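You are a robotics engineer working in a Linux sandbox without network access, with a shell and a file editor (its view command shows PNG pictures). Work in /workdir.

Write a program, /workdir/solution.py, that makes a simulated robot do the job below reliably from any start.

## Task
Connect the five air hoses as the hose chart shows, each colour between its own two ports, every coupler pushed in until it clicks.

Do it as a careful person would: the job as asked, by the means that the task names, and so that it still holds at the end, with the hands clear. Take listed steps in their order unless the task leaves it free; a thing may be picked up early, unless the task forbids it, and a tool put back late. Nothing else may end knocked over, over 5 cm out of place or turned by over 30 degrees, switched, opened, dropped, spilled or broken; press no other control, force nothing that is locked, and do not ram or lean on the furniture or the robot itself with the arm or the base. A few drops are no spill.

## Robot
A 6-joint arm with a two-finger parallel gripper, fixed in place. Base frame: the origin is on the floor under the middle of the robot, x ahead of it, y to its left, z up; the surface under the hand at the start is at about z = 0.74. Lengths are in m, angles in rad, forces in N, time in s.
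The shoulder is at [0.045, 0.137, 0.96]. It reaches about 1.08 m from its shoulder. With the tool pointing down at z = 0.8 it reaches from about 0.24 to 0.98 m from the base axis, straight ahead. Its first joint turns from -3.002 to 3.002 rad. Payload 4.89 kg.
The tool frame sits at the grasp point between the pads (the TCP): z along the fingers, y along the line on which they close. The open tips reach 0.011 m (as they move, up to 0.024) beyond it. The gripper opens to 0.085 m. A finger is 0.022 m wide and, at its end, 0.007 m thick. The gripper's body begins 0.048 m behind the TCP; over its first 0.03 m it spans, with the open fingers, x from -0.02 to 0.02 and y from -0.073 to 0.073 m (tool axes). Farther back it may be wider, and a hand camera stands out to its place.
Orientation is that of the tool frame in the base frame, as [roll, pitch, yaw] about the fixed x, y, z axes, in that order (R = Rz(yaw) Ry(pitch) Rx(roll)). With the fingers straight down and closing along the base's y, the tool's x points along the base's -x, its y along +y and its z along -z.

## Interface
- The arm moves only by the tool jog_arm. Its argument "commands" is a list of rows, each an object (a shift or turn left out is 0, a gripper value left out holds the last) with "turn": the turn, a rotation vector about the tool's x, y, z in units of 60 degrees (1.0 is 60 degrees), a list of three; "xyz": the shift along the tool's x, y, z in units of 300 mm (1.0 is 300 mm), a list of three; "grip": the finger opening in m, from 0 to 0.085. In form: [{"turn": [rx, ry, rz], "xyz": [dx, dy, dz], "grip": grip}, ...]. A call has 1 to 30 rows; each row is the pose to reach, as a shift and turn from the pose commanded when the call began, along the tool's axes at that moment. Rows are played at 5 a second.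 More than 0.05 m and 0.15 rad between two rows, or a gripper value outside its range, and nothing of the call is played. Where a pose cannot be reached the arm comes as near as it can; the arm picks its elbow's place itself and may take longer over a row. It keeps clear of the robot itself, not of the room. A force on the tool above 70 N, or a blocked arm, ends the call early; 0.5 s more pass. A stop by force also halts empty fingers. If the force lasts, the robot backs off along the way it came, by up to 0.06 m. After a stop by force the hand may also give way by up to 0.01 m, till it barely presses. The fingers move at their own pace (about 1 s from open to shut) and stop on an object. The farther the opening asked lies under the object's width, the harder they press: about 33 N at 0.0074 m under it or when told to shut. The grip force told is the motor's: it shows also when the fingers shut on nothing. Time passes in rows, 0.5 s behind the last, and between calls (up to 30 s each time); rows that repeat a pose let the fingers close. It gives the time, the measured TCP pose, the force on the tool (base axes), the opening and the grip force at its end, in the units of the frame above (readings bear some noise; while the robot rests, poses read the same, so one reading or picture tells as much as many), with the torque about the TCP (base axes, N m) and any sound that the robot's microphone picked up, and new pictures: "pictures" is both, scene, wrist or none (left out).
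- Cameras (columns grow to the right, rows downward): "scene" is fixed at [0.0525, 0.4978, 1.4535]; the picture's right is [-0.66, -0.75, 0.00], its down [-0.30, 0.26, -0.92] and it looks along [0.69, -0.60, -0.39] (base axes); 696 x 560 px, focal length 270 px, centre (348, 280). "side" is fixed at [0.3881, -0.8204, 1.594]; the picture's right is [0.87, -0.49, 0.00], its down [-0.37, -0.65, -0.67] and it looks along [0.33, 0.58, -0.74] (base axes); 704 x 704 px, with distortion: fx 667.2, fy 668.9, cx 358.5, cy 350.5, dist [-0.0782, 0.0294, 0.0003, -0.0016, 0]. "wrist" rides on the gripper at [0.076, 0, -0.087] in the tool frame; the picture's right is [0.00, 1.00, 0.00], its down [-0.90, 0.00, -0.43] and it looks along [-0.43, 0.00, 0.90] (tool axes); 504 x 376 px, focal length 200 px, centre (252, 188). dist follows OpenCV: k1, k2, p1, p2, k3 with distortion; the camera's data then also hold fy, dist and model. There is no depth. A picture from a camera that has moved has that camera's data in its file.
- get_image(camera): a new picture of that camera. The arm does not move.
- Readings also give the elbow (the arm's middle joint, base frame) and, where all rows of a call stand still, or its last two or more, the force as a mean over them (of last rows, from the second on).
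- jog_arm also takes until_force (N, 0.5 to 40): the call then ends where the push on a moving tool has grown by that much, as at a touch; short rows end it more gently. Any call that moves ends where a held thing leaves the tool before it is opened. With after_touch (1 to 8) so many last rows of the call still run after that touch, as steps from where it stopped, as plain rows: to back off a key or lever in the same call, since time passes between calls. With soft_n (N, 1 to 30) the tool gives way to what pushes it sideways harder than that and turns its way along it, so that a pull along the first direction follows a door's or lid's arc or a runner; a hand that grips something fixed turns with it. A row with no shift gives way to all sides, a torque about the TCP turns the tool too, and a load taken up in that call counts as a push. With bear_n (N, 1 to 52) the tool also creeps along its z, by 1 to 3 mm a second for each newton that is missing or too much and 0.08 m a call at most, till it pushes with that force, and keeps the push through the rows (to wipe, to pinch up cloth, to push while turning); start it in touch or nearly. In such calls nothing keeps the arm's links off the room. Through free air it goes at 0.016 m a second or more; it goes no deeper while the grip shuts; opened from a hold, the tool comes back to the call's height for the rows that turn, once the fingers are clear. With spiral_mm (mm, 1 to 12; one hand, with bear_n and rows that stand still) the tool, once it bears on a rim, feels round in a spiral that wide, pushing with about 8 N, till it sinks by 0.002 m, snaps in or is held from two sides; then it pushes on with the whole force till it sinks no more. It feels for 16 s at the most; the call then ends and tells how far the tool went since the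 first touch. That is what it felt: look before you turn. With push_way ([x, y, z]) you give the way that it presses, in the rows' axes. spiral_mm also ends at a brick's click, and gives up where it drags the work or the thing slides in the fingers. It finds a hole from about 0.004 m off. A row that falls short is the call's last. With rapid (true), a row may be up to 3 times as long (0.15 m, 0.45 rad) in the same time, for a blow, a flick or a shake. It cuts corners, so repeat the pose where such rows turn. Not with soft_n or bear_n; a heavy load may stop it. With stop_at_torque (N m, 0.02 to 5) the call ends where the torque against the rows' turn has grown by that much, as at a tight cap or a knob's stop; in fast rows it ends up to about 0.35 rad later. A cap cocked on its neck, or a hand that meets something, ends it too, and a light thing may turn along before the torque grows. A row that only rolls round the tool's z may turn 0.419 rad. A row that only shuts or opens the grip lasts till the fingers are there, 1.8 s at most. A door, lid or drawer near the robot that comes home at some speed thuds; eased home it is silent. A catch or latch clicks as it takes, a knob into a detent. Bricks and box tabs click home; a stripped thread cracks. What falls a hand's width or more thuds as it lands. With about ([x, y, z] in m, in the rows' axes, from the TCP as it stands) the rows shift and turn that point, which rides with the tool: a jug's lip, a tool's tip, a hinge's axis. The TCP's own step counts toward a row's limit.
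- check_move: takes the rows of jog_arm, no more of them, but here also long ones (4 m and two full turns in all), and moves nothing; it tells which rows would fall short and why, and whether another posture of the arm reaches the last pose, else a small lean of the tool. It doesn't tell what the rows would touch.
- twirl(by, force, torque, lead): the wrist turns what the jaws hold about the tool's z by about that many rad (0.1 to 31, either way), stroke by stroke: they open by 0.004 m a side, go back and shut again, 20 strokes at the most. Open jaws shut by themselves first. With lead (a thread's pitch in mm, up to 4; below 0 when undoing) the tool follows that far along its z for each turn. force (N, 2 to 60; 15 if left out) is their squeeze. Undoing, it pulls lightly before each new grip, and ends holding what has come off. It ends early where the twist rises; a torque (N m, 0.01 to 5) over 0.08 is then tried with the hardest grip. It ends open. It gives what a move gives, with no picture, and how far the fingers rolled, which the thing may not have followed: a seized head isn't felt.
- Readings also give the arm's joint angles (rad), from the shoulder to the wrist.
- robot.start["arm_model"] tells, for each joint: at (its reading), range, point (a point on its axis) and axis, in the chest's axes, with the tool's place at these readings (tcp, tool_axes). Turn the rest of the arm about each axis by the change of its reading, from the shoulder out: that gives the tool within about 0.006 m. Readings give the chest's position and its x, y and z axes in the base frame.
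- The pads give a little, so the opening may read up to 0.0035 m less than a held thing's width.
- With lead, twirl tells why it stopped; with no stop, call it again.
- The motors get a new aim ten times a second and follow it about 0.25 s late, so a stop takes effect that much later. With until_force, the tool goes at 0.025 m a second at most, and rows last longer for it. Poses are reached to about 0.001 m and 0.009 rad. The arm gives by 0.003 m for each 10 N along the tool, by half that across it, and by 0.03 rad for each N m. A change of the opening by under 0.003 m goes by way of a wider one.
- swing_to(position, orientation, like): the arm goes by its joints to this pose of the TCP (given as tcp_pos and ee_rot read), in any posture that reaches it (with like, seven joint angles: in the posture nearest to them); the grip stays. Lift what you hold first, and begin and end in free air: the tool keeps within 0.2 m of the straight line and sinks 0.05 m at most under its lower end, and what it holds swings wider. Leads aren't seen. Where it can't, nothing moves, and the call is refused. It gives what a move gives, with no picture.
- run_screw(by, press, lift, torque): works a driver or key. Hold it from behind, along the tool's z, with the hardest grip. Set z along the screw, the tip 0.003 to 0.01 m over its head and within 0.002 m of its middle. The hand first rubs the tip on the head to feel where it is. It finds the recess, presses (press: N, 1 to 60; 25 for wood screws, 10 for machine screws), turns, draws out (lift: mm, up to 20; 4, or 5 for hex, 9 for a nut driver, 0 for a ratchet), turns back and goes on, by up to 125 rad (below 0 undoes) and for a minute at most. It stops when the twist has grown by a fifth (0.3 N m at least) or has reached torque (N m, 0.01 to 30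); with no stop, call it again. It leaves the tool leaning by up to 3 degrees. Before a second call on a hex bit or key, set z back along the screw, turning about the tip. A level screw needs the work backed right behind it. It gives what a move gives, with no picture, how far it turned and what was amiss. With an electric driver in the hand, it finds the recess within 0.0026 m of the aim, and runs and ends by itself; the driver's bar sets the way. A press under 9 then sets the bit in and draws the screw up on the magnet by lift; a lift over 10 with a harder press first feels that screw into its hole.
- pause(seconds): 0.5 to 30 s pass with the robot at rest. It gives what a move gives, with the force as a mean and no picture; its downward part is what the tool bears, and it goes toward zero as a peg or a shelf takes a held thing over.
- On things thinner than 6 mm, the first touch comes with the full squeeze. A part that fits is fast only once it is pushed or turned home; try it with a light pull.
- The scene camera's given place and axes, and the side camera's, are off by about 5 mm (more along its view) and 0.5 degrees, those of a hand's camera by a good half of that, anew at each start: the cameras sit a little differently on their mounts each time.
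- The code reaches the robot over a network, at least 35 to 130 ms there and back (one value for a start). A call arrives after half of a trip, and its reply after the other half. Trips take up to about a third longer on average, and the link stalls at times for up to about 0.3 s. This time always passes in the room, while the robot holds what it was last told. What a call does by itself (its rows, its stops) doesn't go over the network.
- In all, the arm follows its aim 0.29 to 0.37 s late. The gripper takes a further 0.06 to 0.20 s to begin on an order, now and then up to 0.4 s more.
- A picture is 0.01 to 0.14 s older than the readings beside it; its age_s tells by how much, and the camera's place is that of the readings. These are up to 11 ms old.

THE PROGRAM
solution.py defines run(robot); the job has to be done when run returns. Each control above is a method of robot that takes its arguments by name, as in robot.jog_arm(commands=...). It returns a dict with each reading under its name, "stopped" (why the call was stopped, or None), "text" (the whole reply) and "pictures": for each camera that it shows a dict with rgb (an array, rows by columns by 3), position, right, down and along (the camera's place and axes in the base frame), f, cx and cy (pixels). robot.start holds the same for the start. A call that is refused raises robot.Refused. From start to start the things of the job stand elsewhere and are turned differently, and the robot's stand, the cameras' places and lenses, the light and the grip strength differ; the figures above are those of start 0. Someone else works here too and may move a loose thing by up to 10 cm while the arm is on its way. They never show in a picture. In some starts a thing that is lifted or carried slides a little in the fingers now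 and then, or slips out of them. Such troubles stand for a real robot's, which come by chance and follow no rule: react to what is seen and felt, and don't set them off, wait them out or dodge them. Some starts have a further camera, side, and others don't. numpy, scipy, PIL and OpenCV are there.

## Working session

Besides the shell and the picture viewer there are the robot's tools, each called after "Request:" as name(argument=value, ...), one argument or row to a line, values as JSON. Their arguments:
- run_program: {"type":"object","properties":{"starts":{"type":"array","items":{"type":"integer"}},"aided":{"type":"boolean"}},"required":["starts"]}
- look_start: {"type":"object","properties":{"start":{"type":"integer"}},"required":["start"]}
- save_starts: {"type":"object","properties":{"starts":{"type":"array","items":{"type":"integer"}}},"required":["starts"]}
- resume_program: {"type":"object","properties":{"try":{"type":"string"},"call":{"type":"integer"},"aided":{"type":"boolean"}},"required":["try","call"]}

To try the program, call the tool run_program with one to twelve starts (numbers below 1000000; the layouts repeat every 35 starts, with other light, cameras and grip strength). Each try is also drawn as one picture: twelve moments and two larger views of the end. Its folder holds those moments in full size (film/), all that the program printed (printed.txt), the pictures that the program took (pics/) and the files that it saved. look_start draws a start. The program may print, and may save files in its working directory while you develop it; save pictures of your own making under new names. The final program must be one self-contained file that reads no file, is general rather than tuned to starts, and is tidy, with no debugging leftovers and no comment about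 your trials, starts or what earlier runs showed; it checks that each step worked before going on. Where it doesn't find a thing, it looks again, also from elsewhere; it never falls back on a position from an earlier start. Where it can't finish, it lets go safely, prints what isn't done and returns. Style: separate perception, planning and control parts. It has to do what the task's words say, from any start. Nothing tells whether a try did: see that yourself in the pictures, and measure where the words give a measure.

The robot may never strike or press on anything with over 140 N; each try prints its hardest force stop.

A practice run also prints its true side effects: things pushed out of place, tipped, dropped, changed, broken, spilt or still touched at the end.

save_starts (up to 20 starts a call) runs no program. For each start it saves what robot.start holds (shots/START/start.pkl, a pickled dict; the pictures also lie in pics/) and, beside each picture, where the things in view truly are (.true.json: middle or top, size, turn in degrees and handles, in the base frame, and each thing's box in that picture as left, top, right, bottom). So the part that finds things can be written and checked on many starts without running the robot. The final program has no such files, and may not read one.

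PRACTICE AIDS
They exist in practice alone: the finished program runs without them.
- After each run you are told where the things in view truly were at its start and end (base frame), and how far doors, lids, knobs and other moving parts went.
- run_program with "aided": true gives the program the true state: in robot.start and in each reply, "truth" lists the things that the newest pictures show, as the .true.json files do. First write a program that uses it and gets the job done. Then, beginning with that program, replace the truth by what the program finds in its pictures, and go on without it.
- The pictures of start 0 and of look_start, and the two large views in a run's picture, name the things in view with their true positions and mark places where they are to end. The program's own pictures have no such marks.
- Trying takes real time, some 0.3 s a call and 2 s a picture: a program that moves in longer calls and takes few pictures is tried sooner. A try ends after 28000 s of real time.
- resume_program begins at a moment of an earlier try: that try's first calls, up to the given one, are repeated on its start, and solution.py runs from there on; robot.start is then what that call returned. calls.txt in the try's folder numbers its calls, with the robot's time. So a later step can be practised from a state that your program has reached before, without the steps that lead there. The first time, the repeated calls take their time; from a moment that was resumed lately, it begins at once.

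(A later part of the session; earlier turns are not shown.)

```bash
cd /workdir && cat src/25_chart.py src/30_hose.py src/50_kin.py
```

```text
class Chart:
    """The leaning board. Its own coordinates: x from the middle, y up from the foot."""

    LEAN, HALF_WIDTH, LENGTH = np.radians(30), 0.21, 0.305
    LEGEND = 1e-3 * np.array([(-172.3, y) for y in (91.0, 72.5, 54.3, 36.0, 18.0)])
    WIRES = 1e-3 * np.array([(x, 189.0) for x in (-183, -124.2, -73.6, -25, 2, 29.2, 56.5, 83.8, 126.4, 183)])

    def __init__(self, foot, yaw):
        self.foot, self.yaw = foot, yaw
        self.right, self.back, _ = turn(UP * yaw).T
        self.slope = self.back * np.sin(self.LEAN) + UP * np.cos(self.LEAN)

    def to_base(self, places):
        return self.foot + places[..., :1] * self.right + places[..., 1:] * self.slope

    def distance(self, points):
        """About the distance to the board and its stand."""
        offset = points - self.foot
        front = offset @ np.cross(self.right, self.slope)
        gaps = np.stack([np.abs(offset @ self.right) - self.HALF_WIDTH, front, -offset @ self.back,
                         offset[..., 2] - self.LENGTH * np.cos(self.LEAN), offset @ self.back - 0.2])
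        return gaps.max(axis=0)

    def first_hit(self, eye, rays):
        """How many of its lengths each ray runs before it meets the board."""
        normal = np.cross(self.right, self.slope)
        run = (self.foot - eye) @ normal / (rays @ normal + 1e-9)
        offset = eye + rays * run[..., None] - self.foot
        on_board = (np.abs(offset @ self.right) < self.HALF_WIDTH) & (offset[..., 2] > 0)
        return np.where(on_board & (run > 0) & (offset @ self.slope < self.LENGTH), run, np.inf)


def find_chart(view, table):
    """The board's place, from its legend and the ends of its lines, or None."""
    maps = [cv2.GaussianBlur(view.maps[colour], (0, 0), 1.5) for colour in COLOURS]
    lines = -np.log(cv2.GaussianBlur(view.rgb.min(axis=2).astype(np.float32), (0, 0), 0.8) + 20)
    patch = Chart.LEGEND[:, None] + np.array([(-0.013, 0), (0, 0), (0.013, 0)])
    wires = Chart.WIRES[:, None] + np.array([(0, 0), (-0.012, 0), (0.012, 0)])

    def score(chart):
        pixels = view.project(chart.to_base(patch))
        legend = np.mean([sample(image, row).mean() for image, row in zip(maps, pixels)])
        ink = sample(lines, view.project(chart.to_base(wires)))
        return legend + 2 * np.clip(ink[:, 0] - ink[:, 1:].max(axis=1), -0.1, 0.5).mean()

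    _, _, stats, middles = cv2.connectedComponentsWithStats((view.maps["blue"] > 0.5).astype(np.uint8))
    charts = []
    for middle in middles[1:][stats[1:, cv2.CC_STAT_AREA] > 15]:
        for yaw in np.radians(np.arange(-125, -55, 0.7)):
            offset = Chart(UP * 0.002, yaw).to_base(Chart.LEGEND[0])
            charts.append(Chart(view.on_level(middle, table + offset[2]) - offset + UP * 0.002, yaw))
    if not charts:
        return None
    best = max(charts, key=score)

    def nudged(x):
        return Chart(best.foot + [0.002 * x[0], 0.002 * x[1], 0], best.yaw + 0.01 * x[2])

    fit = minimize(lambda x: -score(nudged(x)), np.zeros(3), method="Nelder-Mead",
                   options={"initial_simplex": np.eye(4, 3), "maxfev": 120})
    return nudged(fit.x) if -fit.fun > 0.9 else None


def read_chart(view, chart):
    """For each colour the two ports that its line joins, or None if that isn't clear."""
    def hue(ink):
        return ink / (np.abs(ink).mean(axis=1, keepdims=True) + 1e-6) - 1

    image = view.rgb.astype(np.float32) + 1
    span = np.stack(np.meshgrid(np.linspace(-0.01, 0.01, 21), np.linspace(-0.003, 0.003, 4)), axis=-1)
    strips = sample(image, view.project(chart.to_base(Chart.WIRES[:, None, None] + span)), 1.0).mean(axis=1)
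    paper = strips[:, [0, 1, 2, -3, -2, -1]].mean(axis=1)
    lines = hue((1 - strips[:, 5:-5] / paper[:, None]).sum(axis=1))
    legend = hue(1 - sample(image, view.project(chart.to_base(Chart.LEGEND))) / np.median(paper, axis=0))
    likeness = unit(lines) @ unit(legend).T
    black = np.argsort(np.linalg.norm(lines, axis=1))[:2]
    likeness[:, COLOURS.index("black")] = -1
    likeness[black, COLOURS.index("black")] = 2
    wiring = {colour: tuple(np.flatnonzero(likeness.argmax(axis=1) == i).tolist())
              for i, colour in enumerate(COLOURS)}
    clear = likeness.max(axis=1).min() > 0.8 and all(len(ports) == 2 for ports in wiring.values())
    return wiring if clear else None


VOXEL = 0.0025


def hose_cloud(views, colour, rig, chart, middle, reach):
    """The points within reach of the middle that show the colour from nearly every side."""
    heights = rig.table + VOXEL * np.arange(1, min(100, reach / VOXEL + 20))
    cells = []
    for view in views:
        lit = (view.maps[colour] * (view.plain if colour == "black" else view.known) > 0.6).astype(np.uint8)
        lit -= cv2.morphologyEx(lit, cv2.MORPH_OPEN, np.ones((31, 31), np.uint8))
        pixels = np.argwhere(lit)[:, ::-1]
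        pixels = pixels[np.linalg.norm(np.cross(unit(view.rays(pixels)), middle - view.camera.p), axis=1) < reach]
        pixels = pixels[::1 + len(pixels) // 1500]
        points = view.on_level(pixels[:, None], heights[heights < view.camera.p[2] - 0.06, None])
        points = rig.to_rig(points[np.linalg.norm(points - middle, axis=-1) < reach])
        cells.append((np.round(points / VOXEL).astype(np.int64) + 512) @ [1 << 20, 1 << 10, 1])
    cells = np.unique(np.concatenate(cells))
    points = rig.to_base(VOXEL * ((cells[:, None] >> [20, 10, 0] & 1023) - 512))
    tally = np.zeros((len(points), 3), np.float32)
    for view in views:
        pixels = view.project(points)
        shown = view.shows(points, pixels) * sample(view.known, pixels)
        hit = shown * ramp(sample(view.maps[colour], pixels), 0.1, 0.7)
        tally += np.stack([hit, shown - hit, hit * sample(view.plain, pixels)], axis=1)
        hopeful = tally[:, 1] < 0.25 * len(views)
        points, tally = points[hopeful], tally[hopeful]
    hits, misses, plain_hits = tally.T
    points = points[(hits > 2.4) & (misses < 0.25 * hits) & ((plain_hits > 1.5) | (colour != "black"))]
    points = points[(rig.distance(points) > 0.002) & ((chart.distance(points) > 0.015) | (points[:, 2] < rig.table + 0.016))]
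    return points[cKDTree(points).query_ball_point(points, 0.006, return_length=True) > 3]


# The stretches of a coupler and its hose: from, to, radius, whether of brass.
COUPLER_PARTS = ((0.0, 0.0015, 0.0022, True), (0.0015, NIPPLE_END, NIPPLE_RADIUS, True),
                 (NIPPLE_END, BODY_FLAT_END, 0.0078, False), (BODY_FLAT_END, BODY_END, 0.0064, False),
                 (BODY_END, NUT_END, NUT_RADIUS, True), (NUT_END, 0.06, HOSE_RADIUS, False))


class Patch:
    """The pixels of a view round a place, to compare with a drawn coupler."""

    def __init__(self, view, colour, middle, reach, count):
        self.eye, self.colour = view.camera.p, colour
        self.pixel_size = max(view.depth(middle), 0.03) / view.f
        radius = reach / self.pixel_size
        step = max(1.0, radius * np.sqrt(np.pi / count))
        offsets = np.stack(np.meshgrid(*[np.arange(-radius, radius, step)] * 2), axis=-1)
        pixels = np.round(view.project(middle) + offsets[np.linalg.norm(offsets, axis=-1) < radius])
        shown = view.shows(middle, pixels) > 0.9
        pixels, self.share = pixels[shown], shown.mean()
        self.blur = 0.8 * step * self.pixel_size + 0.0002
        self.rays = unit(view.rays(pixels))
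        self.body, self.brass = sample(view.maps[colour], pixels), sample(view.maps["yellow"], pixels)
        others = [sample(view.maps[other], pixels) for other in COLOURS if other not in (colour, "yellow", "black")]
        self.weight = 1 - 0.8 * np.max(others, axis=0)
        self.doubt = (1 - sample(view.plain, pixels)) * (colour == "black")

    def draw(self, tips, axes):
        """For each coupler: how far each pixel shows its colour, shows brass, and lies near it."""
        offset = self.eye - tips
        cos = axes @ self.rays.T
        sin = np.sqrt(np.maximum(1 - cos ** 2, 0.01))
        aside = np.abs(np.cross(offset, axes) @ self.rays.T) / sin
        back = (cos * (offset @ self.rays.T) - np.sum(offset * axes, axis=1, keepdims=True)) / sin ** 2
        body, brass, nearest = 0.0, 0.0, np.inf
        for start, end, radius, is_brass in COUPLER_PARTS:
            bulge = np.sqrt(np.maximum(radius ** 2 - aside ** 2, 0)) * np.abs(cos)
            gap = np.maximum(aside - radius, np.maximum(start - back, back - end) * sin - bulge)
            cover = np.clip(0.5 - gap / (2 * self.blur), 0, 1)
            room = 1 - body - brass
            cover = np.where(cos < 0, np.minimum(cover, room), cover)
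            kept = 1 - np.maximum(cover - room, 0) / (body + brass + 1e-9)
            body, brass = body * kept + cover * (not is_brass), brass * kept + cover * is_brass
            nearest = np.minimum(nearest, gap) if end <= NUT_END else nearest
        return body, brass, ramp(nearest, 0.0045 + self.blur, 0.002 + self.blur)

    def compare(self, tips, axes):
        """By coupler, channel and pixel: the errors, and what they would be on a bare table."""
        body, brass, near = self.draw(tips, axes)
        if self.colour == "yellow":
            drawn, errors = [body + brass], [body + brass - self.body]
        else:
            drawn = [body, 1.5 * brass]
            errors = [(body - self.body) * np.where(body < self.body, 1 - self.doubt, 1), 1.5 * (brass - self.brass)]
        return np.stack(errors, axis=1) * (near * self.weight)[:, None], np.stack(drawn, axis=1) * self.weight


def patches_at(views, colour, middle, reach, count, most=5):
    patches = [Patch(view, colour, middle, reach, count) for view in views if view.depth(middle) > 0.04]
    return sorted((patch for patch in patches if patch.share > 0.35), key=lambda patch: patch.pixel_size)[:most]


def likeness(patches, tips, axes):
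    """For each coupler: 1 for a perfect match, 0 for no better than a bare table."""
    error, bare = sum(np.sum(np.square(patch.compare(tips, axes)), axis=-1) for patch in patches)
    return np.mean(1 - (error + 2) / (bare + 2), axis=1)


def is_sure(coupler):
    """Yellow is judged without the contrast of its brass ends, so it has to match better."""
    return coupler.score > (0.87 if coupler.colour == "yellow" else 0.6)


def fit_coupler(views, coupler):
    """The coupler's pose that best explains the nearest views."""
    middle = behind_tip(coupler, GRIP_AT)
    patches = patches_at(views, coupler.colour, middle, 0.032, 3000)
    if len(patches) < 2:
        return coupler._replace(score=0.0)
    sides = np.array([across(coupler.axis), np.cross(coupler.axis, across(coupler.axis))])

    def pose(x):
        axis = unit(coupler.axis + x[:, 3:] @ sides / 0.02)
        return middle + x[:, :3] + GRIP_AT * axis, axis

    def errors(x):
        return np.concatenate([patch.compare(*pose(x))[0].reshape(len(x), -1) for patch in patches], axis=1)

    tips, axes = pose(descend(errors, np.zeros(5))[None])
    return Coupler(coupler.colour, tips[0], axes[0], likeness(patches, tips, axes)[0])


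def match(view, coupler):
    """How well one view shows the coupler where it is said to be; 0 if it is hidden."""
    patches = patches_at([view], coupler.colour, behind_tip(coupler, GRIP_AT), 0.032, 3000)
    return likeness(patches, coupler.tip[None], coupler.axis[None])[0] if patches else 0.0


def settle(coupler, table):
    """The coupler laid exactly flat, if it seems to lie on the bare table."""
    middle = behind_tip(coupler, GRIP_AT)
    if middle[2] > table + BODY_RADIUS + 0.0013 or abs(coupler.axis[2]) > 0.14:
        return coupler
    axis = unit(coupler.axis * [1, 1, 0])
    return coupler._replace(tip=np.r_[middle[:2], table + BODY_RADIUS] + GRIP_AT * axis, axis=axis)


def descend(errors, x, rounds=12, probe=0.0003):
    """Gauss-Newton steps for a function that takes many parameter rows (in m) at once."""
    for _ in range(rounds):
        values = errors(x + np.r_[np.eye(len(x)), -np.eye(len(x)), np.zeros((1, len(x)))] * probe)
        slopes = (values[:len(x)] - values[len(x):-1]) / (2 * probe)
        step = -np.linalg.solve(slopes @ slopes.T + 1e4 * np.eye(len(x)), slopes @ values[-1])
        tries = x + np.array([0, 0.5, 1, 2, 4])[:, None] * step
        best = np.sum(errors(tries) ** 2, axis=1).argmin()
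        x = tries[best]
        if best == 0 or np.abs(step).max() < 2e-5:
            break
    return x


def find_couplers(views, colour, cloud, most=9):
    """The couplers at the thick places of a hose's cloud, the surest first."""
    index = np.arange(160) + 0.5
    rise, around = 1 - index / 80, index * 2.399963
    ways = np.c_[np.sqrt(1 - rise ** 2) * np.cos(around), np.sqrt(1 - rise ** 2) * np.sin(around), rise]
    axes = np.tile(ways, (3, 1))
    lengths = np.repeat(GRIP_AT + np.array([-0.005, 0, 0.005]), len(ways))[:, None]
    crowd = cKDTree(cloud).query_ball_point(cloud, 0.009, return_length=True)
    found = []
    while len(cloud) and crowd.max() > 45 and most:
        distance = np.linalg.norm(cloud - cloud[crowd.argmax()], axis=1)
        middle = cloud[distance < 0.016].mean(axis=0)
        crowd[distance < 0.024], most = 0, most - 1
        patches = patches_at(views, colour, middle, 0.034, 500)
        if len(patches) >= 2:
            scores = likeness(patches, middle + lengths * axes, axes)
            flipped = np.where(axes @ axes[scores.argmax()] < -0.5, scores, -np.inf)
            fits = [fit_coupler(views, Coupler(colour, middle + lengths[i] * axes[i], axes[i], 0.0))
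                    for i in (scores.argmax(), flipped.argmax())]
            best = max(fits, key=lambda fit: fit.score)
            if is_sure(best):
                found.append(best)
                crowd[np.linalg.norm(cloud - behind_tip(best, GRIP_AT), axis=1) < 0.03] = 0
    found.sort(key=lambda coupler: -coupler.score)
    return [coupler for i, coupler in enumerate(found) if all(apart(coupler, other) > 0.014 for other in found[:i])]


def fit_held(view, held):
    """Where the coupler sits between the pads (tool frame), starting from where it should."""
    R, middle = view.tool.R, behind_tip(held, GRIP_AT)
    patch = Patch(view, held.colour, view.tool.p + R @ middle, 0.04, 20000)
    sight = unit(middle - R.T @ (view.camera.p - view.tool.p))
    ways = np.array([np.cross(sight, [0, 1, 0]), [0, 1, 0], sight])
    sides = np.array([np.cross(held.axis, [0, 1, 0]), [0, 1, 0]])
    stiffness = np.array([100, 1000, 1000, 300, 1000])

    def pose(x):
        axis = unit(held.axis + x[:, 3:] @ sides / 0.02)
        return view.tool.p + (middle + x[:, :3] @ ways + GRIP_AT * axis) @ R.T, axis @ R.T

    def errors(x):
        return np.c_[patch.compare(*pose(x))[0].reshape(len(x), -1), x * stiffness]

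    starts = np.outer(np.arange(-0.012, 0.0121, 0.002), np.eye(5)[0])
    tips, axes = pose(descend(errors, starts[np.sum(errors(starts) ** 2, axis=1).argmin()])[None])
    return in_tool(view.tool, Coupler(held.colour, tips[0], axes[0], likeness([patch], tips, axes)[0]))


# ======================================================================================
# Planning
# ======================================================================================

class Kinematics:
    """The arm's posture (elbow up, wrist outward) for a pose of the tool."""

    def __init__(self, start):
        model = start["arm_model"]
        points, axes = np.array(model["point"]), np.array(model["axis"])

        def in_plane(v):
            return np.linalg.norm(v - axes[1] * (v @ axes[1]))

        self.shoulder = np.array(start["chest position"]) + points[0]
        self.upper_arm, self.forearm = in_plane(points[3] - points[1]), in_plane(points[4] - points[3])
        self.offset = (points[5] - points[0]) @ axes[1]
        self.wrist = abs((points[6] - points[5]) @ axes[5])
        self.hand = (np.array(model["tcp"]) - points[5]) @ axes[6]
        self.spin_limit = model["range"][6][1] - 0.08

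    def angles(self, pose):
        """The arm's heading and the hand's pitch, side lean and spin."""
        x, y, _ = pose.p - self.hand * pose.R[:, 2] - self.shoulder
        heading = np.arctan2(y, x) - np.arcsin(min(1.0, self.offset / np.hypot(x, y)))
        m = turn(-UP * heading) @ pose.R @ FINGERS_DOWN
        return np.array([heading, np.arctan2(m[0, 2], m[2, 2]), -np.arcsin(np.clip(m[1, 2], -1, 1)),
                         np.arctan2(m[1, 0], m[1, 1])])

    def joints(self, pose):
        """The elbow, the forearm's end, the wrist's bend and its centre; None out of reach."""
        heading, pitch, lean, spin = self.angles(pose)
        if abs(spin) > self.spin_limit or abs(lean) > 1.2 or not -1.6 < pitch < 1.0:
            return None
        ahead, left, _ = turn(UP * heading).T
        centre = pose.p - self.hand * pose.R[:, 2]
        bend = centre + self.wrist * unit(np.cross(left, pose.R[:, 2]))
        end = bend - self.offset * left
        span = np.linalg.norm(end - self.shoulder)
        if not 0.25 < span < self.upper_arm + self.forearm - 0.012:
            return None
        way = (end - self.shoulder) / span
        along = (span ** 2 + self.upper_arm ** 2 - self.forearm ** 2) / (2 * span)
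        elbow = self.shoulder + way * along + np.cross(way, left) * np.sqrt(self.upper_arm ** 2 - along ** 2)
        return elbow, end, bend, centre

    def between(self, start, goal, step=0.04, turn_step=0.13):
        """Poses from start (left out) to goal that turn the wrist within its limits."""
        first, last = self.angles(start), self.angles(goal)
        count = max(1, int(np.ceil(np.linalg.norm(goal.p - start.p) / step)))
        while True:
            shares = np.linspace(0, 1, count + 1)[:, None]
            angles = first + (last - first) * shares
            turns = Rotation.from_euler("Z", angles[:, :1]) * Rotation.from_euler("YXZ", angles[:, 1:])
            largest = (turns[:-1].inv() * turns[1:]).magnitude().max()
            if largest <= turn_step:
                break
            count = max(count + 1, int(count * largest / turn_step))
        places = start.p + (goal.p - start.p) * shares
        return [Pose(p, R @ FINGERS_DOWN) for p, R in zip(places[1:], turns.as_matrix()[1:])]


def aim_camera(camera_in_tool, eye, target, heading=0.0, lift=0.3):
    """The tool pose that puts the camera at eye, with the target above the fingers in the picture."""
    level = turn(UP * heading) @ FINGERS_DOWN @ camera_in_tool.R
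    sight, wanted = level @ np.array([0, -np.sin(lift), np.cos(lift)]), unit(target - eye)
    swing = unit(np.cross(sight, wanted)) * np.arccos(np.clip(sight @ wanted, -1, 1))
    R = turn(swing) @ level @ camera_in_tool.R.T
    return Pose(eye - R @ camera_in_tool.p, R)
```

```bash
cd /workdir && cat src/55_plan.py src/70_arm.py
```

```text
Grasp = namedtuple("Grasp", "cost coupler pose opening way_in")
Lay = namedtuple("Lay", "cost port spot")

TRAVEL_OPENING, HOLD_OPENING, RELEASE_OPENING = 0.028, 0.015, 0.024

# Eye and target in the rig's frame, and the hand's heading.
CALIBRATION_VIEWS = (((0.11, -0.04, 0.22), (0.11, 0, 0.056), 0.0), ((0.25, 0, 0.22), (0.33, 0, 0.056), -1.5),
                     ((0.36, -0.13, 0.16), (0.36, 0, 0.056), 0.0), ((0.53, -0.03, 0.22), (0.53, 0, 0.056), 0.0),
                     ((0.44, 0, 0.22), (0.36, 0, 0.056), 1.3))


def grip_pose(point, axis, side, slant, depth):
    """The tool pose that comes in from the side, at a slant to the axis.

    The pads' deepest corner passes the axis by depth; their foremost corner is level with the point.
    """
    z, x = np.cos(slant) * axis - np.sin(slant) * side, np.sin(slant) * axis + np.cos(slant) * side
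    corner = point - 0.022 * np.sin(slant) * axis - depth * side
    return Pose(corner - finger_reach(HOLD_OPENING) * z + 0.011 * x, np.array([x, np.cross(z, x), z]).T)


def upright_pose(held, tip, side, tilt=np.zeros(3)):
    """The tool pose that stands the held coupler at tip, with the hand to that side."""
    hand_side = across(held.axis, np.array([0.0, 0.0, -1.0]))
    frame = np.array([held.axis, hand_side, np.cross(held.axis, hand_side)])
    R = turn(tilt) @ np.array([-UP, side, np.cross(-UP, side)]).T @ frame
    return Pose(tip - R @ held.tip, R)


class Scene:
    """What is known of the table: the solid things, the hoses and which ports are taken."""

    def __init__(self, rig, chart, wiring):
        self.rig, self.chart, self.wiring = rig, chart, wiring
        self.seated, self.clouds = set(), {colour: np.zeros((0, 3)) for colour in COLOURS}

    def ends_in(self, colour):
        return [port for port in self.wiring[colour] if port in self.seated]

    def ends_out(self, colour):
        return [port for port in self.wiring[colour] if port not in self.seated]

    def seated_coupler(self, colour, port):
        return Coupler(colour, self.rig.ports[port] - SEATED_DEPTH * UP, -UP, 1.0)

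    def nut(self, port):
        return self.rig.ports[port] + (NUT_END - SEATED_DEPTH) * UP

    def side_of(self, point):
        """1 on the chart's side of the row, -1 on the robot's."""
        return 1 if self.rig.to_rig(point)[1] > 0 else -1

    def distance(self, points):
        """The distance to the nearest solid thing on the table."""
        posts = [PORTS[port][:, None] + [[-0.008, 0.008], [-0.008, 0.008], [0, 0.033]] for port in self.seated]
        return np.min([self.rig.distance(points), self.chart.distance(points),
                       box_distance(self.rig.to_rig(points), np.array(posts))], axis=0)

    def arch(self, colour):
        """About where a connected hose runs."""
        first, last = map(self.nut, self.wiring[colour])
        height = np.sqrt(2 * (HOSE_LENGTH[colour] / np.pi) ** 2 - np.sum((last - first) ** 2) / 4)
        angle = np.linspace(0, np.pi, 80)[:, None]
        return (first + last) / 2 + (last - first) / 2 * np.cos(angle) + height * UP * np.sin(angle)

    def half_arch(self, port, spot):
        """About where a hose runs from its seated end down to a spot on the table."""
        share = np.linspace(0, 1, 80)[:, None]
        return self.nut(port) + (spot - self.nut(port)) * share ** 1.5 + 0.07 * UP * np.sin(np.pi * share) * (1 - share / 2)

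    def hoses(self, without=None):
        """A search tree of the points of all hoses but one."""
        parts = [np.full((1, 3), 9.0)]
        for colour in set(COLOURS) - {without}:
            cloud = self.clouds[colour]
            parts.append(cloud[self.rig.distance(cloud) > 0.012] if self.ends_out(colour) else self.arch(colour))
        return cKDTree(np.concatenate(parts))


class Planner:
    """Finds poses and ways for the hand that keep clear of the scene."""

    def __init__(self, kinematics, camera_in_tool, scene):
        self.kinematics, self.camera_in_tool, self.scene = kinematics, camera_in_tool, scene

    def room(self, poses, opening, hoses, held=None):
        """For each pose, the gap to anything solid (-1 out of reach) and the gap to the hoses."""
        balls = hand_balls(opening)
        if held is not None:
            stations = [0.003, 0.008, 0.018, 0.03]
            balls = np.r_[balls, np.c_[behind_tip(held, stations), [0.003, 0.003, 0.008, 0.008]]]
        joints = [self.kinematics.joints(pose) for pose in poses]
        solid, soft = np.full(len(poses), -1.0), np.zeros(len(poses))
        able = [i for i, found in enumerate(joints) if found is not None]
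        if able:
            elbow, end, bend, centre = np.array([joints[i] for i in able]).transpose(1, 0, 2)
            links = np.stack([centre, bend, (bend + end) / 2, end, 0.75 * end + 0.25 * elbow], axis=1)
            points = np.concatenate([[poses[i].p + balls[:, :3] @ poses[i].R.T for i in able], links], axis=1)
            radii = np.r_[balls[:, 3], [0.055] * links.shape[1]]
            gaps = np.minimum(self.scene.distance(points), points[..., 2] - self.scene.rig.table + 0.001)
            solid[able] = (gaps - radii).min(axis=1)
            soft[able] = (hoses.query(points, distance_upper_bound=0.08)[0] - radii).min(axis=1)
        return solid, soft

    def route(self, start, goal, opening, held=None, allowed=None):
        """The cost and the waypoints of the best way from start to goal, or None."""
        back, hoses = self.scene.rig.back, self.scene.hoses(held and held.colour)

        def exits(pose):
            steps = [0.05 * UP, 0.12 * UP, 0.2 * UP, 0.3 * UP, -0.08 * pose.R[:, 2], -0.16 * pose.R[:, 2],
                     0.04 * UP - 0.06 * back, 0.12 * UP - 0.12 * back, 0.28 * UP - 0.12 * back]
            return [(0.0, pose)] + [(leg(pose, moved(pose, step)), moved(pose, step)) for step in steps]

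        def leg(first, last):
            poses = self.kinematics.between(first, last, 0.012)
            solid, soft = self.room(poses, opening, hoses, held)
            places = np.array([pose.p for pose in poses])
            away = np.linalg.norm(places - np.array([start.p, goal.p])[:, None], axis=2)
            margin = np.minimum(0.02, (np.minimum(end_gaps, 0.02)[:, None] - 0.002 + 0.12 * away).min(axis=0))
            if np.any(solid < margin) or (allowed and not all(map(allowed, poses))):
                return np.inf
            return np.linalg.norm(last.p - first.p) + 3 * np.clip(0.015 - soft, 0, 0.04).sum()

        end_gaps = np.maximum(self.room([start, goal], opening, hoses, held)[0], 0)
        pairs = sorted(((out + home, np.linalg.norm(last.p - first.p), first, last)
                        for out, first in exits(start) for home, last in exits(goal)), key=lambda e: e[0] + e[1])
        best = (np.inf, None)
        for cost, length, first, last in pairs:
            if cost + length >= best[0] - 0.02:
                break
            best = min(best, (cost + leg(first, last), [first, last, goal]), key=lambda e: e[0])
        return best if best[0] < np.inf else None

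    def view_pose(self, eye, target):
        """A clear pose that looks at the target from eye, or from nearer to the robot; or None."""
        inward = unit((self.kinematics.shoulder - eye) * [1, 1, 0])
        poses = [aim_camera(self.camera_in_tool, eye + pull * inward, target) for pull in np.arange(0, 0.4, 0.02)]
        solid, soft = self.room(poses, TRAVEL_OPENING, self.scene.hoses())
        return next((pose for pose, gap in zip(poses, np.minimum(solid, soft)) if gap > 0.02), None)

    def views_round(self, target, distance, count, twist=0.0):
        """Clear poses that see the target from well-spread sides."""
        ways = [UP] + [turn(UP * (around + twist)) @ [np.sin(lean), 0, np.cos(lean)]
                       for lean in (0.35, 0.62) for around in np.arange(12) * np.pi / 6]
        options = [(way, reach, heading) for way in ways for reach in (distance, distance + 0.08, distance + 0.16)
                   for heading in (0.0, -1.2, 1.2)
                   if self.scene.rig.first_hit(target + reach * way, -way[None])[0] > reach - 0.012]
        poses = [aim_camera(self.camera_in_tool, target + reach * way, target, heading)
                 for way, reach, heading in options]
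        solid, soft = self.room(poses, TRAVEL_OPENING, self.scene.hoses())
        options = [(way, 2.5 * reach + 0.1 * abs(heading), pose) for (way, reach, heading), pose, gap
                   in zip(options, poses, np.minimum(solid - 0.01, soft)) if gap > 0.015]
        chosen = []
        while options and len(chosen) < count:
            others = np.array([way for way, _, _ in chosen] or [UP])
            chosen.append(max(options, key=lambda e: np.linalg.norm(others - e[0], axis=1).min() - e[1]))
        chosen.sort(key=lambda e: np.arctan2(e[0][1], -e[0][0]))
        return [pose for _, _, pose in chosen]

    def grasps(self, coupler):
        """The ways to grip a coupler so that it can be plugged, the best first."""
        return self._grasps(coupler, behind_tip(coupler, 0.0095), np.radians([50, 60, 40, 32]), (0.028, 0.022),
                            HOLD_OPENING, 0.0035)

    def _grasps(self, coupler, point, slants, openings, width, least_depth):
        table, up, options = self.scene.rig.table, across(coupler.axis), []
        for roll in np.radians(np.r_[-180:-20:10, -20:20:4, 20:180:10]):
            side = turn(coupler.axis * roll) @ up
            for slant in slants:
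                for opening in openings:
                    pose, balls = grip_pose(point, coupler.axis, side, slant, 0.0), hand_balls(opening)
                    spare = (pose.p[2] + balls[:, :3] @ pose.R[2] - balls[:, 3]).min() - table - 0.0012
                    depth = min(0.009, spare / max(side[2], 0.01))
                    if depth >= least_depth and pose.R[2, 2] < -0.3:
                        pose = moved(pose, -depth * side)
                        cost = (0.5 * abs(slant - slants[0]) + 0.3 * abs(pose.R[2, 1]) + 40 * (openings[0] - opening)
                                + 200 * max(0.006 - depth, 0) + 20 * (0.009 - depth))
                        options += [Grasp(cost, coupler, pose, opening, way)
                                    for way in (across(pose.R[:, 1]), -pose.R[:, 2])]
        hoses, rated = self.scene.hoses(coupler.colour), []
        for grasp in sorted(options, key=lambda option: option.cost):
            if rated and grasp.cost > min(other.cost for other in rated) + 0.15:
                break
            way_in = [moved(grasp.pose, step * grasp.way_in) for step in (0, 0.006, 0.015, 0.028, 0.045)]
            solid, soft = self.room(way_in, grasp.opening, hoses)
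            if solid.min() > 0.0015:
                shut_solid, shut_soft = self.room(way_in[:3], width, hoses)
                pads = grasp.pose.p + hand_balls(grasp.opening)[hand_balls(grasp.opening)[:, 3] == 0, :3] @ grasp.pose.R.T
                pinch = min(hoses.query(pads)[0].min(), shut_soft[0] if shut_soft[0] > 0 else 1)
                cost = (grasp.cost + 60 * max(0.008 - self._side_gap(way_in[0], grasp.opening), 0)
                        + 500 * max(0.004 - pinch, 0) + 4 * np.clip(0.008 - soft, 0, 0.04).sum())
                rated += [grasp._replace(cost=cost)] * bool(shut_solid.min() > 0.001)
        return sorted(rated, key=lambda grasp: grasp.cost)

    def _side_gap(self, pose, opening):
        balls = hand_balls(opening)
        return (self.scene.distance(pose.p + balls[:, :3] @ pose.R.T) - balls[:, 3]).min()

    def lay(self, coupler):
        """For a hose's first coupler: its port, and an open spot for the other end to come down on."""
        scene, rig, colour = self.scene, self.scene.rig, coupler.colour
        side, reach, hoses, lays = scene.side_of(coupler.tip), 0.86 * HOSE_LENGTH[colour], scene.hoses(colour), []
        for port, other in (scene.wiring[colour], scene.wiring[colour][::-1]):
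            onward = unit(rig.ports[other] - rig.ports[port])
            if onward @ coupler.axis > 0.4:
                continue
            crowding = sum(np.linalg.norm(rig.ports[taken] - rig.ports[other]) < 0.08 for taken in scene.seated)
            for out in (0.13, 0.15, 0.11, 0.17) if side > 0 else (0.115, 0.13):
                spot = rig.ports[port] + side * out * rig.back + np.sqrt(reach ** 2 - out ** 2) * onward
                spot[2] = rig.table + 0.003
                resting = Coupler(colour, spot, unit(unit((spot - rig.ports[port]) * [1, 1, 0]) - 0.6 * UP), 1.0)
                cost = min([grasp.cost for grasp in self.grasps(resting)] + [3.0]) + 0.3 * crowding
                cost += 15 * max(0.03 - hoses.query(spot)[0], 0) + 15 * max(0.07 - scene.chart.distance(spot), 0)
                lays.append(Lay(cost + 0.02 * len(lays), port, spot))
                if cost < 0.15:
                    break
        return min(lays, key=lambda lay: lay.cost)

    def above_port(self, held, port, height):
        """The pose with the held coupler upright so high over the port, the hand where it has most room."""
        rig, hoses = self.scene.rig, self.scene.hoses(held.colour)
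        headings = np.radians([0, -10, 10, -20, 20])
        seats = [upright_pose(held, rig.ports[port] - SEATED_DEPTH * UP, turn(UP * heading) @ -rig.back)
                 for heading in headings]
        solid = self.room(seats, RELEASE_OPENING, hoses)[0]
        return moved(seats[np.argmax(np.minimum(solid, 0.003) - 0.004 * np.abs(headings))], (SEATED_DEPTH + height) * UP)

    def laying(self, held, lay):
        """Waypoints from the hose hanging clear over the spot down to over the port."""
        rig, length = self.scene.rig, HOSE_LENGTH[held.colour]
        last = rig.ports[lay.port] + 0.03 * UP
        onward = rig.along * np.sign((lay.spot - last) @ rig.along)
        first = lay.spot - 0.115 * onward + (length - 0.055) * UP
        tips = [last + (first - last) * [1 - np.sin(angle), 1 - np.sin(angle), np.cos(angle)]
                for angle in np.linspace(0, np.pi / 2, 7)]
        leans = 0.7 * np.array([1, 1, 1, 0.9, 0.7, 0.4, 0.15, 0])
        poses = [upright_pose(held, tip, -rig.back, lean * np.cross(UP, onward))
                 for tip, lean in zip([first + 0.06 * UP] + tips, leans)]
        return [pose for pose in poses[:-1] if self.kinematics.joints(pose) is not None]

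    def on_leash(self, held, start):
        """A test of poses: the held end stays near its hose's seated end, and on its side of the row."""
        scene = self.scene
        anchor, side = scene.nut(scene.ends_in(held.colour)[0]), scene.side_of(in_base(start, held).tip)

        def stretch(pose):
            return np.linalg.norm(behind_tip(in_base(pose, held), NUT_END) - anchor)

        longest = max(0.85 * HOSE_LENGTH[held.colour], stretch(start) + 0.01)
        return lambda pose: stretch(pose) < longest and side * scene.rig.to_rig(in_base(pose, held).tip)[1] > -0.03


# ======================================================================================
# Control
# ======================================================================================

COMPLIANCE = 0.00042


class Arm:
    """Moves the tool along lists of poses and keeps the newest readings."""

    def __init__(self, robot):
        self.robot, self.kinematics, self.mount = robot, Kinematics(robot.start), Mount()
        self.clicks = 0
        self._note(robot.start)
        given = View(robot.start["pictures"]["wrist"], self.pose, self.opening, self.mount).given
        self.camera_in_tool = Pose(self.pose.R.T @ (given.p - self.pose.p), self.pose.R.T @ given.R)

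    def _note(self, reply):
        self.pose = Pose(np.array(reply["tcp_pos"]), Rotation.from_euler("xyz", reply["ee_rot"]).as_matrix())
        self.opening = reply["opening"]
        self.force = np.array(reply.get("mean force", reply["wrist_force"]))
        self.stopped = reply["stopped"]
        self.clicks += any(word in str(reply.get("heard", "")) for word in ("snap", "click"))

    def follow(self, poses, grip=None, **options):
        """Plays the poses; False if the arm was stopped on the way."""
        for first in range(0, len(poses), 30):
            p, R = self.pose
            rows = [{"xyz": (R.T @ (pose.p - p) / 0.3).tolist(),
                     "turn": (turn_vector(R.T @ pose.R) / (np.pi / 3)).tolist()}
                    for pose in poses[first:first + 30]]
            if grip is not None:
                rows = [dict(row, grip=float(grip)) for row in rows]
            self._note(self.robot.jog_arm(commands=rows, **options))
            if self.stopped:
                return False
        return True

    def move(self, *goals, step=0.04, grip=None, **options):
        poses = [self.pose]
        for goal in goals:
            if goal is not poses[-1]:
                poses += self.kinematics.between(poses[-1], goal, step)
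        return self.follow(poses[1:], grip, **options)

    def shift(self, way, **options):
        return self.move(moved(self.pose, way), **options)

    def reach(self, goal):
        """Moves to a pose near by and corrects what is left."""
        for _ in range(3):
            self.move(goal, step=0.012)
            if np.linalg.norm(self.pose.p - goal.p) < 0.0004:
                break

    def ease(self):
        """Gives way to the force on the tool until it hardly presses."""
        for _ in range(3):
            self.rest(0.5)
            if np.linalg.norm(self.force) < 2.0:
                break
            self.shift(self.force * COMPLIANCE)

    def rest(self, seconds):
        self._note(self.robot.pause(seconds=seconds))

    def set_grip(self, width):
        self.follow([self.pose] * 4, width)

    def look(self):
        self.rest(0.5)
        picture = self.robot.get_image(camera="wrist")["pictures"]["wrist"]
        return View(picture, self.pose, self.opening, self.mount)
```

```bash
cd /workdir && cat src/80_job.py dev_log.py dev_run.py build.sh
```

```text
class Setback(Exception):
    """A step did not work; the job goes on from a new look."""


class Job:
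    TRIES = 10

    def __init__(self, robot):
        self.arm = Arm(robot)
        self.scene = self.planner = None
        self.sides, self.hints, self.tries = {}, {}, Counter()

    # ---- Looking ---------------------------------------------------------------------

    def look_from(self, eye, target, heading=0.0):
        """A view from high up, taken before the scene is known."""
        arm = self.arm
        inward = unit((arm.kinematics.shoulder - eye) * [1, 1, 0])
        for pull in np.arange(0, 0.5, 0.01):
            pose = aim_camera(arm.camera_in_tool, eye + pull * inward, target, heading)
            if arm.kinematics.joints(pose) is not None:
                arm.move(pose)
                break
        return arm.look()

    def set_up(self):
        """Finds the rig, calibrates the camera on its ports and reads the chart."""
        rig = None
        for x, y in ((0.6, -0.2), (0.55, 0.0), (0.5, -0.35), (0.7, -0.1), (0.4, -0.1), (0.6, 0.25)):
            view = self.look_from(np.array([x, y, 1.22]), np.array([x + 0.06, y, NOMINAL_TABLE]))
            self.arm.mount.white = table_colour(view)
            rough = find_rig(view)
            rig = rough and calibrate([self.look_from(rough.to_base(eye), rough.to_base(target), heading)
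                                       for eye, target, heading in CALIBRATION_VIEWS], rough, self.arm.mount)
            if rig:
                break
        else:
            raise Setback("the row of valves and cylinders was not found")
        for u, v, w in ((0.25, -0.1, 0.4), (0.1, -0.02, 0.36), (0.42, -0.02, 0.36), (0.25, 0.03, 0.33)):
            view = self.look_from(rig.to_base((u, v, w)), rig.to_base((0.125 + u / 2, 0.32, 0.13)))
            chart = find_chart(view, rig.table)
            wiring = chart and read_chart(view, chart)
            if wiring:
                self.scene = Scene(rig, chart, wiring)
                self.planner = Planner(self.arm.kinematics, self.arm.camera_in_tool, self.scene)
                return
        raise Setback("the hose chart could not be read")

    def look(self):
        view = self.arm.look()
        view.mask(self.scene.rig, self.scene.chart)
        return view

    def look_round(self, poses):
        return [self.look() for pose in poses if pose is not None and self.go(pose)]

    def survey(self):
        """Looks over the whole table and notes where the loose hoses run."""
        rig, shift = self.scene.rig, 0.03 * (sum(self.tries.values()) % 3 - 1)
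        columns = (0.0, 0.31, 0.62)
        views = self.look_round(
            self.planner.view_pose(rig.to_base((u + shift, v, 0.43)), rig.to_base((u + shift, aim, 0)))
            for v, aim, order in ((-0.25, -0.08, 1), (-0.02, -0.02, -1), (0.16, 0.04, 1)) for u in columns[::order])
        self.note_hoses(views, rig.to_base((0.31, 0.0, 0.0)), 0.7)
        return views

    def note_hoses(self, views, middle, reach):
        """Renews those parts of the loose hoses' clouds that lie within reach of the middle."""
        scene = self.scene
        for colour in filter(scene.ends_out, COLOURS):
            old = scene.clouds[colour]
            scene.clouds[colour] = np.r_[hose_cloud(views, colour, scene.rig, scene.chart, middle, reach),
                                         old[np.linalg.norm(old - middle, axis=1) >= reach]]

    def free_couplers(self, views, colour, middle=None):
        scene = self.scene
        cloud = scene.clouds[colour]
        if middle is not None:
            cloud = cloud[np.linalg.norm(cloud - middle, axis=1) < 0.12]
        seated = [scene.seated_coupler(colour, port) for port in scene.ends_in(colour)]
        found = [settle(coupler, scene.rig.table) for coupler in find_couplers(views, colour, cloud)]
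        return [coupler for coupler in found if all(apart(coupler, other) > 0.01 for other in seated)][:2 - len(seated)]

    def inspect(self, colour, place, distance):
        """The views from round a place and the free coupler nearest to it, or None."""
        views = self.look_round(self.planner.views_round(place, distance, 4, 0.2 * self.tries[colour]))
        self.note_hoses(views, place, 0.12)
        found = self.free_couplers(views, colour, place)
        return views, min(found, key=lambda coupler: np.linalg.norm(coupler.tip - place), default=None)

    # ---- Moving ----------------------------------------------------------------------

    def go(self, goal, opening=TRAVEL_OPENING):
        """Takes the empty hand to a pose; False if there is no way or the arm was stopped."""
        route = self.planner.route(self.arm.pose, goal, opening)
        return route is not None and self.arm.move(*route[1], grip=opening)

    def carry(self, *goals):
        done = self.arm.move(*goals, step=0.022)
        if self.arm.opening < 0.009:
            raise Setback("the coupler slipped out of the fingers")
        if not done:
            raise Setback("the arm was stopped while it carried a coupler")

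    def let_go(self):
        """Opens the fingers a little and draws them off."""
        arm = self.arm
        arm.set_grip(RELEASE_OPENING)
        hoses = self.scene.hoses()
        ways = [moved(arm.pose, 0.045 * way) for way in (-arm.pose.R[:, 2], across(arm.pose.R[:, 1]))]
        gaps = np.minimum(self.planner.room(ways, RELEASE_OPENING, hoses)[0], 0.004)
        arm.move(ways[gaps.argmax()], step=0.015)

    # ---- One end of a hose -----------------------------------------------------------

    def pick(self, views, coupler):
        """Grips the coupler and lifts it a little; gives its pose in the tool frame."""
        arm = self.arm
        grasp = next((grasp for grasp in self.planner.grasps(coupler)[:4]
                      if self.go(moved(grasp.pose, 0.04 * grasp.way_in), grasp.opening)), None)
        if grasp is None:
            raise Setback("there is no way to the coupler")
        view = self.look()
        seen = settle(fit_coupler(views + [view], coupler), self.scene.rig.table)
        if not is_sure(seen._replace(score=match(view, seen) + 0.05)) or apart(seen, coupler) > 0.004:
            raise Setback("the coupler is not where it was")
        pose = moved(grasp.pose, behind_tip(seen, GRIP_AT) - behind_tip(coupler, GRIP_AT))
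        arm.reach(moved(pose, 0.016 * grasp.way_in))
        arm.shift(-0.016 * grasp.way_in, step=0.004, until_force=6)
        if (arm.pose.p - pose.p) @ grasp.way_in > 0.003:
            raise Setback("a finger came down on something")
        arm.set_grip(0.0)
        if not 0.012 < arm.opening < 0.0178:
            raise Setback("the fingers did not shut on the coupler")
        held = in_tool(arm.pose, seen)
        self.carry(moved(arm.pose, 0.03 * grasp.way_in))
        return held._replace(tip=held.tip * [1, 0, 1], axis=unit(held.axis * [1, 0, 1]))

    def bring(self, held, port, lay):
        """Carries the coupler to over its port; a first end lays its hose down on the way."""
        planner, pose = self.planner, self.arm.pose
        above = planner.above_port(held, port, 0.02)
        if lay:
            laying = planner.laying(held, lay)
            route = planner.route(pose, laying[0], HOLD_OPENING, held)
            onward = laying[1:] + [above]
        else:
            route, onward = planner.route(pose, above, HOLD_OPENING, held, planner.on_leash(held, pose)), []
        if route is None:
            raise Setback("there is no way to the port")
        self.carry(*route[1])
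        if onward:
            self.arm.rest(1.0)
            self.carry(*onward)

    def check_hold(self, held):
        """The coupler's pose in the fingers as the camera shows it."""
        seen = fit_held(self.look(), held)
        slid = np.linalg.norm(seen.tip - held.tip) > 0.005 or seen.axis @ held.axis < np.cos(0.2)
        return seen._replace(tip=seen.tip * [1, 0, 1]) if slid and is_sure(seen) else held

    def plug(self, held, port):
        """Pushes the coupler in till it clicks, and tries it with a light pull."""
        arm, ring = self.arm, self.scene.rig.ports[port]
        held = self.check_hold(held)
        arm.reach(self.planner.above_port(held, port, 0.004))
        clicks = arm.clicks
        arm.shift(-0.022 * UP, step=0.003, until_force=20)
        if arm.clicks == clicks and ring[2] - in_base(arm.pose, held).tip[2] < 0.004:
            arm.follow([arm.pose] * 3, bear_n=25, spiral_mm=6, push_way=(arm.pose.R.T @ -UP).tolist())
        for _ in range(2):
            if arm.clicks == clicks:
                arm.ease()
                arm.shift(-0.02 * UP, step=0.003, until_force=25)
            if arm.clicks == clicks and ring[2] - in_base(arm.pose, held).tip[2] > 0.005:
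                arm.set_grip(0.017)
                arm.set_grip(0.0)
        arm.ease()
        low = arm.pose.p[2]
        arm.shift(0.005 * UP, step=0.002, until_force=5)
        if arm.clicks == clicks or not arm.stopped or arm.pose.p[2] - low > 0.002:
            raise Setback("the coupler did not click in")

    def choose_first_end(self):
        """The cheapest coupler to begin a hose with, of those that leave room for the rest."""
        views, scene = self.survey(), self.scene
        loose = [colour for colour in COLOURS if not scene.ends_in(colour) and self.tries[colour] < self.TRIES]
        for colour in loose:
            cloud = scene.clouds[colour]
            cloud = cloud[(scene.rig.distance(cloud) > 0.015) & (cloud[:, 2] < scene.rig.table + 0.02)]
            if len(cloud):
                self.sides[colour] = scene.side_of(np.median(cloud, axis=0))

        def blocks(colour):
            low, high = scene.wiring[colour]
            return sum(low < port < high for other in loose if self.sides.get(other) == 1 for port in scene.wiring[other])

        def rank(colour):
            return blocks(colour), -self.sides.get(colour, 0), HOSE_LENGTH[colour] > 0.45

        options, first = [], [colour for colour in loose if rank(colour) == min(map(rank, loose))]
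        for colour in first:
            for coupler in self.free_couplers(views, colour):
                grasps = self.planner.grasps(coupler)
                if grasps:
                    options.append((grasps[0].cost + self.planner.lay(coupler).cost + 0.3 * self.tries[colour], coupler))
        return first[0], min(options, key=lambda option: option[0], default=(0, None))[1]

    def connect_end(self, colour, place):
        scene = self.scene
        self.tries[colour] += 1
        views, coupler = self.inspect(colour, place, 0.2)
        if coupler is None:
            raise Setback("the coupler is not where it was expected")
        lay = None if scene.ends_in(colour) else self.planner.lay(coupler)
        port = lay.port if lay else scene.ends_out(colour)[0]
        held = self.pick(views, coupler)
        self.bring(held, port, lay)
        self.plug(held, port)
        scene.seated.add(port)
        scene.clouds[colour] = np.zeros((0, 3))
        if lay:
            self.hints[colour] = lay.spot + 0.012 * UP
            scene.clouds[colour] = scene.half_arch(port, lay.spot)
        self.let_go()

    def step(self):
        scene = self.scene
        begun = [colour for colour in COLOURS if len(scene.ends_in(colour)) == 1 and self.tries[colour] < self.TRIES]
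        if begun and begun[0] in self.hints:
            return self.connect_end(begun[0], self.hints.pop(begun[0]))
        if begun:
            colour, coupler = begun[0], next(iter(self.free_couplers(self.survey(), begun[0])), None)
        else:
            colour, coupler = self.choose_first_end()
        if coupler is None:
            self.tries[colour] += 3
            raise Setback("no coupler can be gripped")
        return self.connect_end(coupler.colour, behind_tip(coupler, GRIP_AT))

    def run(self):
        self.set_up()
        scene = self.scene
        while any(scene.ends_out(colour) and self.tries[colour] < self.TRIES for colour in COLOURS):
            try:
                self.step()
            except Setback as setback:
                self.recover(setback)
        self.go(self.planner.view_pose(scene.rig.to_base((0.3, -0.3, 0.45)), scene.rig.to_base((0.3, 0, 0.05))))
        for colour in COLOURS:
            for port in scene.ends_out(colour):
                print(f"Not done: the {colour} hose is not connected to {PORT_NAMES[port]}.")

    def recover(self, setback):
        if self.arm.pose.p[2] < self.scene.rig.table + 0.12 or self.arm.opening < 0.02:
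            self.let_go()


def run(robot):
    try:
        Job(robot).run()
    except Setback as setback:
        print(f"Not done: no hose is connected, as {setback}.")


import pickle as _pk
class Spy:
    def __init__(s, robot):
        s.robot=robot; s.start=robot.start; s.Refused=robot.Refused; s.log=[]; s.last={k:v for k,v in robot.start.items() if k!='pictures'}; s.tag=''; s.n=0
    def __getattr__(s, name):
        def call(**kw):
            r=getattr(s.robot,name)(**kw); s.n+=1
            if 'tcp_pos' in r: s.last={k:v for k,v in r.items() if k!='pictures'}
            if r.get('pictures'):
                e=dict(s.last); e.update(pictures=r['pictures'],truth=r.get('truth'),tag=s.tag,call=s.n); s.log.append(e)
            return r
        return call
    def save(s):
        for e in s.log:
            for p in e['pictures'].values():
                if 'rgb' in p and p['rgb'].ndim==3: p['png']=cv2.imencode('.png',p['rgb'])[1]; p.pop('rgb')
        _pk.dump({'start':{k:v for k,v in s.start.items() if k!='pictures'},'log':s.log},open('log.pkl','wb'))

np.set_printoptions(suppress=True)
import time as _t, traceback as _tb
def _f(x):
    if isinstance(x,Coupler): return f'C({x.colour} {_f(_R(x.tip)*1e3,)} {np.round(_D(x.axis),2)} {x.score:.2f})'
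    if isinstance(x,Grasp): return f'G({x.cost:.2f} w{x.opening} z{np.round(_D(x.pose.R[:,2]),2)} yz{x.pose.R[2,1]:.2f})'
    if isinstance(x,Lay): return f'L({x.cost:.2f} p{x.port} {_f(_R(x.spot)*1e3)})'
    if isinstance(x,Pose): return f'P({_f(_R(x.p)*1e3)})'
    if isinstance(x,View): return 'V'
    if isinstance(x,np.ndarray): return str(np.round(x,1 if np.abs(x).max(initial=0)>3 else 4)+0) if x.size<7 else f'arr{x.shape}'
    if isinstance(x,(list,tuple)): return '['+' '.join(map(_f,x[:4]))+(f' ..{len(x)}' if len(x)>4 else '')+']'
    if isinstance(x,float): return f'{x:.3f}'
    return str(x)[:90]
_J={}; _MAXSB=5; _MAXT=1600
def _R(p): return _J['job'].scene.rig.to_rig(p) if _J['job'].scene and np.linalg.norm(p)>0.2 else p
def _D(p): return p@_J['job'].scene.rig.axes if _J['job'].scene else p
def _log(*a): print(_J['spy'].n,f"{_J['spy'].last.get('t',0):.0f}",*a,file=_J['F'],flush=True)
def _trace(owner,name,args=True,result=True,before=None,after=None):
    g=owner[name] if isinstance(owner,dict) else getattr(owner,name)
    def w(*a,**k):
        b=a if isinstance(owner,dict) else a[1:]
        if before: before(name,*b)
        t=_t.process_time()
        try: r=g(*a,**k)
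        finally:
            if after: after(name,*b)
        dt=_t.process_time()-t
        if args or result: _log(name,_f(b) if args else '','->',_f(r) if result else '',f'{dt:.0f}s' if dt>2 else '')
        return r
    if isinstance(owner,dict): owner[name]=w
    else: setattr(owner,name,w)
def _truth(tag,cam='scene'):
    s=_J['spy']
    if s.start.get('truth') is None: return []
    s.tag=tag; return s.get_image(camera=cam).get('truth',[])
def _tc(T,col):
    H=[t for t in T if t['name']==col+' hose']; out=[]
    for t in T:
        if t['name']==col+' coupler' and H:
            c=np.array(t['centre']); e=min(H[0]['corners'],key=lambda e:np.linalg.norm(c-e)); a=unit(c-e); out.append(Coupler(col,c+a*0.0195,a,1))
    return out
def _tag(name,*a): _J['spy'].tag=name
def _side(name,*a):
    s=_J['spy']; s.tag=name
    if 'side' in s.start['pictures']:
        T=s.get_image(camera='side').get('truth')
        col=[x.colour for x in a if isinstance(x,Coupler)]+_J.get('col',[])
        if T and col: _log('  truth',name,_f(_tc(T,col[0])),'tcp',_f(_J['job'].arm.pose))
def _col(name,col,*a): _J['col']=[col]
def _state(name,*a):
    A=_J['job'].arm; _log('   ',name,_f(a),_f(A.pose),'F',np.round(A.force,1),'open',A.opening,'clicks',A.clicks,(A.stopped or '')[:60])
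_run=run
def run(robot):
    spy=_J['spy']=Spy(robot); _J['F']=open('log.txt','w'); t0=_t.time()
    init=Job.__init__
    def new(self,r): _J['job']=self; init(self,r)
    Job.__init__=new
    G=globals()
    _trace(Job,'survey',False,False,_tag); _trace(Job,'inspect',before=_tag); _trace(Job,'free_couplers',False); _trace(Job,'pick',False,before=_tag)
    _trace(Job,'choose_first_end'); _trace(Job,'connect_end',False,False,_col); _trace(Job,'check_hold',before=_tag); _trace(Job,'bring',result=False,after=_side); _trace(Job,'recover',result=False,after=_side)
    _trace(Job,'let_go',False,False); _trace(Planner,'lay',False); _trace(G,'fit_held',False); _trace(G,'match',False)
    _trace(Arm,'shift',False,False,after=_state); _trace(Arm,'set_grip',False,False,after=_state); _trace(Job,'carry',False,False,after=lambda n,*a:(_state(n),len(a)>1 and _side(n)))
    gr=Planner.grasps
    def grasps(self,c):
        r=gr(self,c)
        if c.score!=1.0: _log('grasps',_f(c),_f(r[:2]))
        return r
    Planner.grasps=grasps
    ro=Planner.route
    def route(self,*a,**k):
        r=ro(self,*a,**k)
        if r is None or r[0]>1.2 or len(a)>3: _log('route',_f(a[:2]),_f(r))
        return r
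    Planner.route=route
    fo=Arm.follow
    def follow(self,*a,**k):
        r=fo(self,*a,**k)
        if 'bear_n' in k or (self.stopped and 'until_force' not in k): _log('FOLLOW',k,' | '.join(l for l in spy.last['text'].split('\n') if not l.startswith(('t:','tcp','ee_','joint','elbow','chest','wrist_t','grasp'))))
        return r
    Arm.follow=follow
    rec=Job.recover; _J['sb']=0
    def recover(self,e):
        rec(self,e); _J['sb']+=1
        if _J['sb']>=_MAXSB or spy.last['t']>_MAXT: raise KeyboardInterrupt
    Job.recover=recover
    def _pic(name,*a):
        if name=='set_grip' and a[0]>0: return
        spy.tag='held_'+name; T=spy.get_image(camera='wrist').get('truth')
    _trace(Arm,'set_grip',False,False,after=_pic); _trace(Job,'pick',False,False,after=_pic); _trace(Job,'plug',False,False,after=_pic)
    try: _run(spy)
    except KeyboardInterrupt: print('ABORT')
    except Exception: _log(_tb.format_exc()); print('CRASH')
    finally:
        _side('end'); _log('real',_t.time()-t0); sc=_J['job'].scene
        if sc: _pk.dump((sc.rig.origin,sc.rig.yaw,_J['job'].arm.mount.shift,_J['job'].arm.mount.twist),open('cal.pkl','wb')); _pk.dump((sc.chart.foot,sc.chart.yaw),open('chart.pkl','wb'))
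        spy.save()
#!/bin/bash
# build.sh [dev tail]: solution.py = src parts (+ dev tail)
cat src/*.py > sol.py
cat sol.py $@ > solution.py
```

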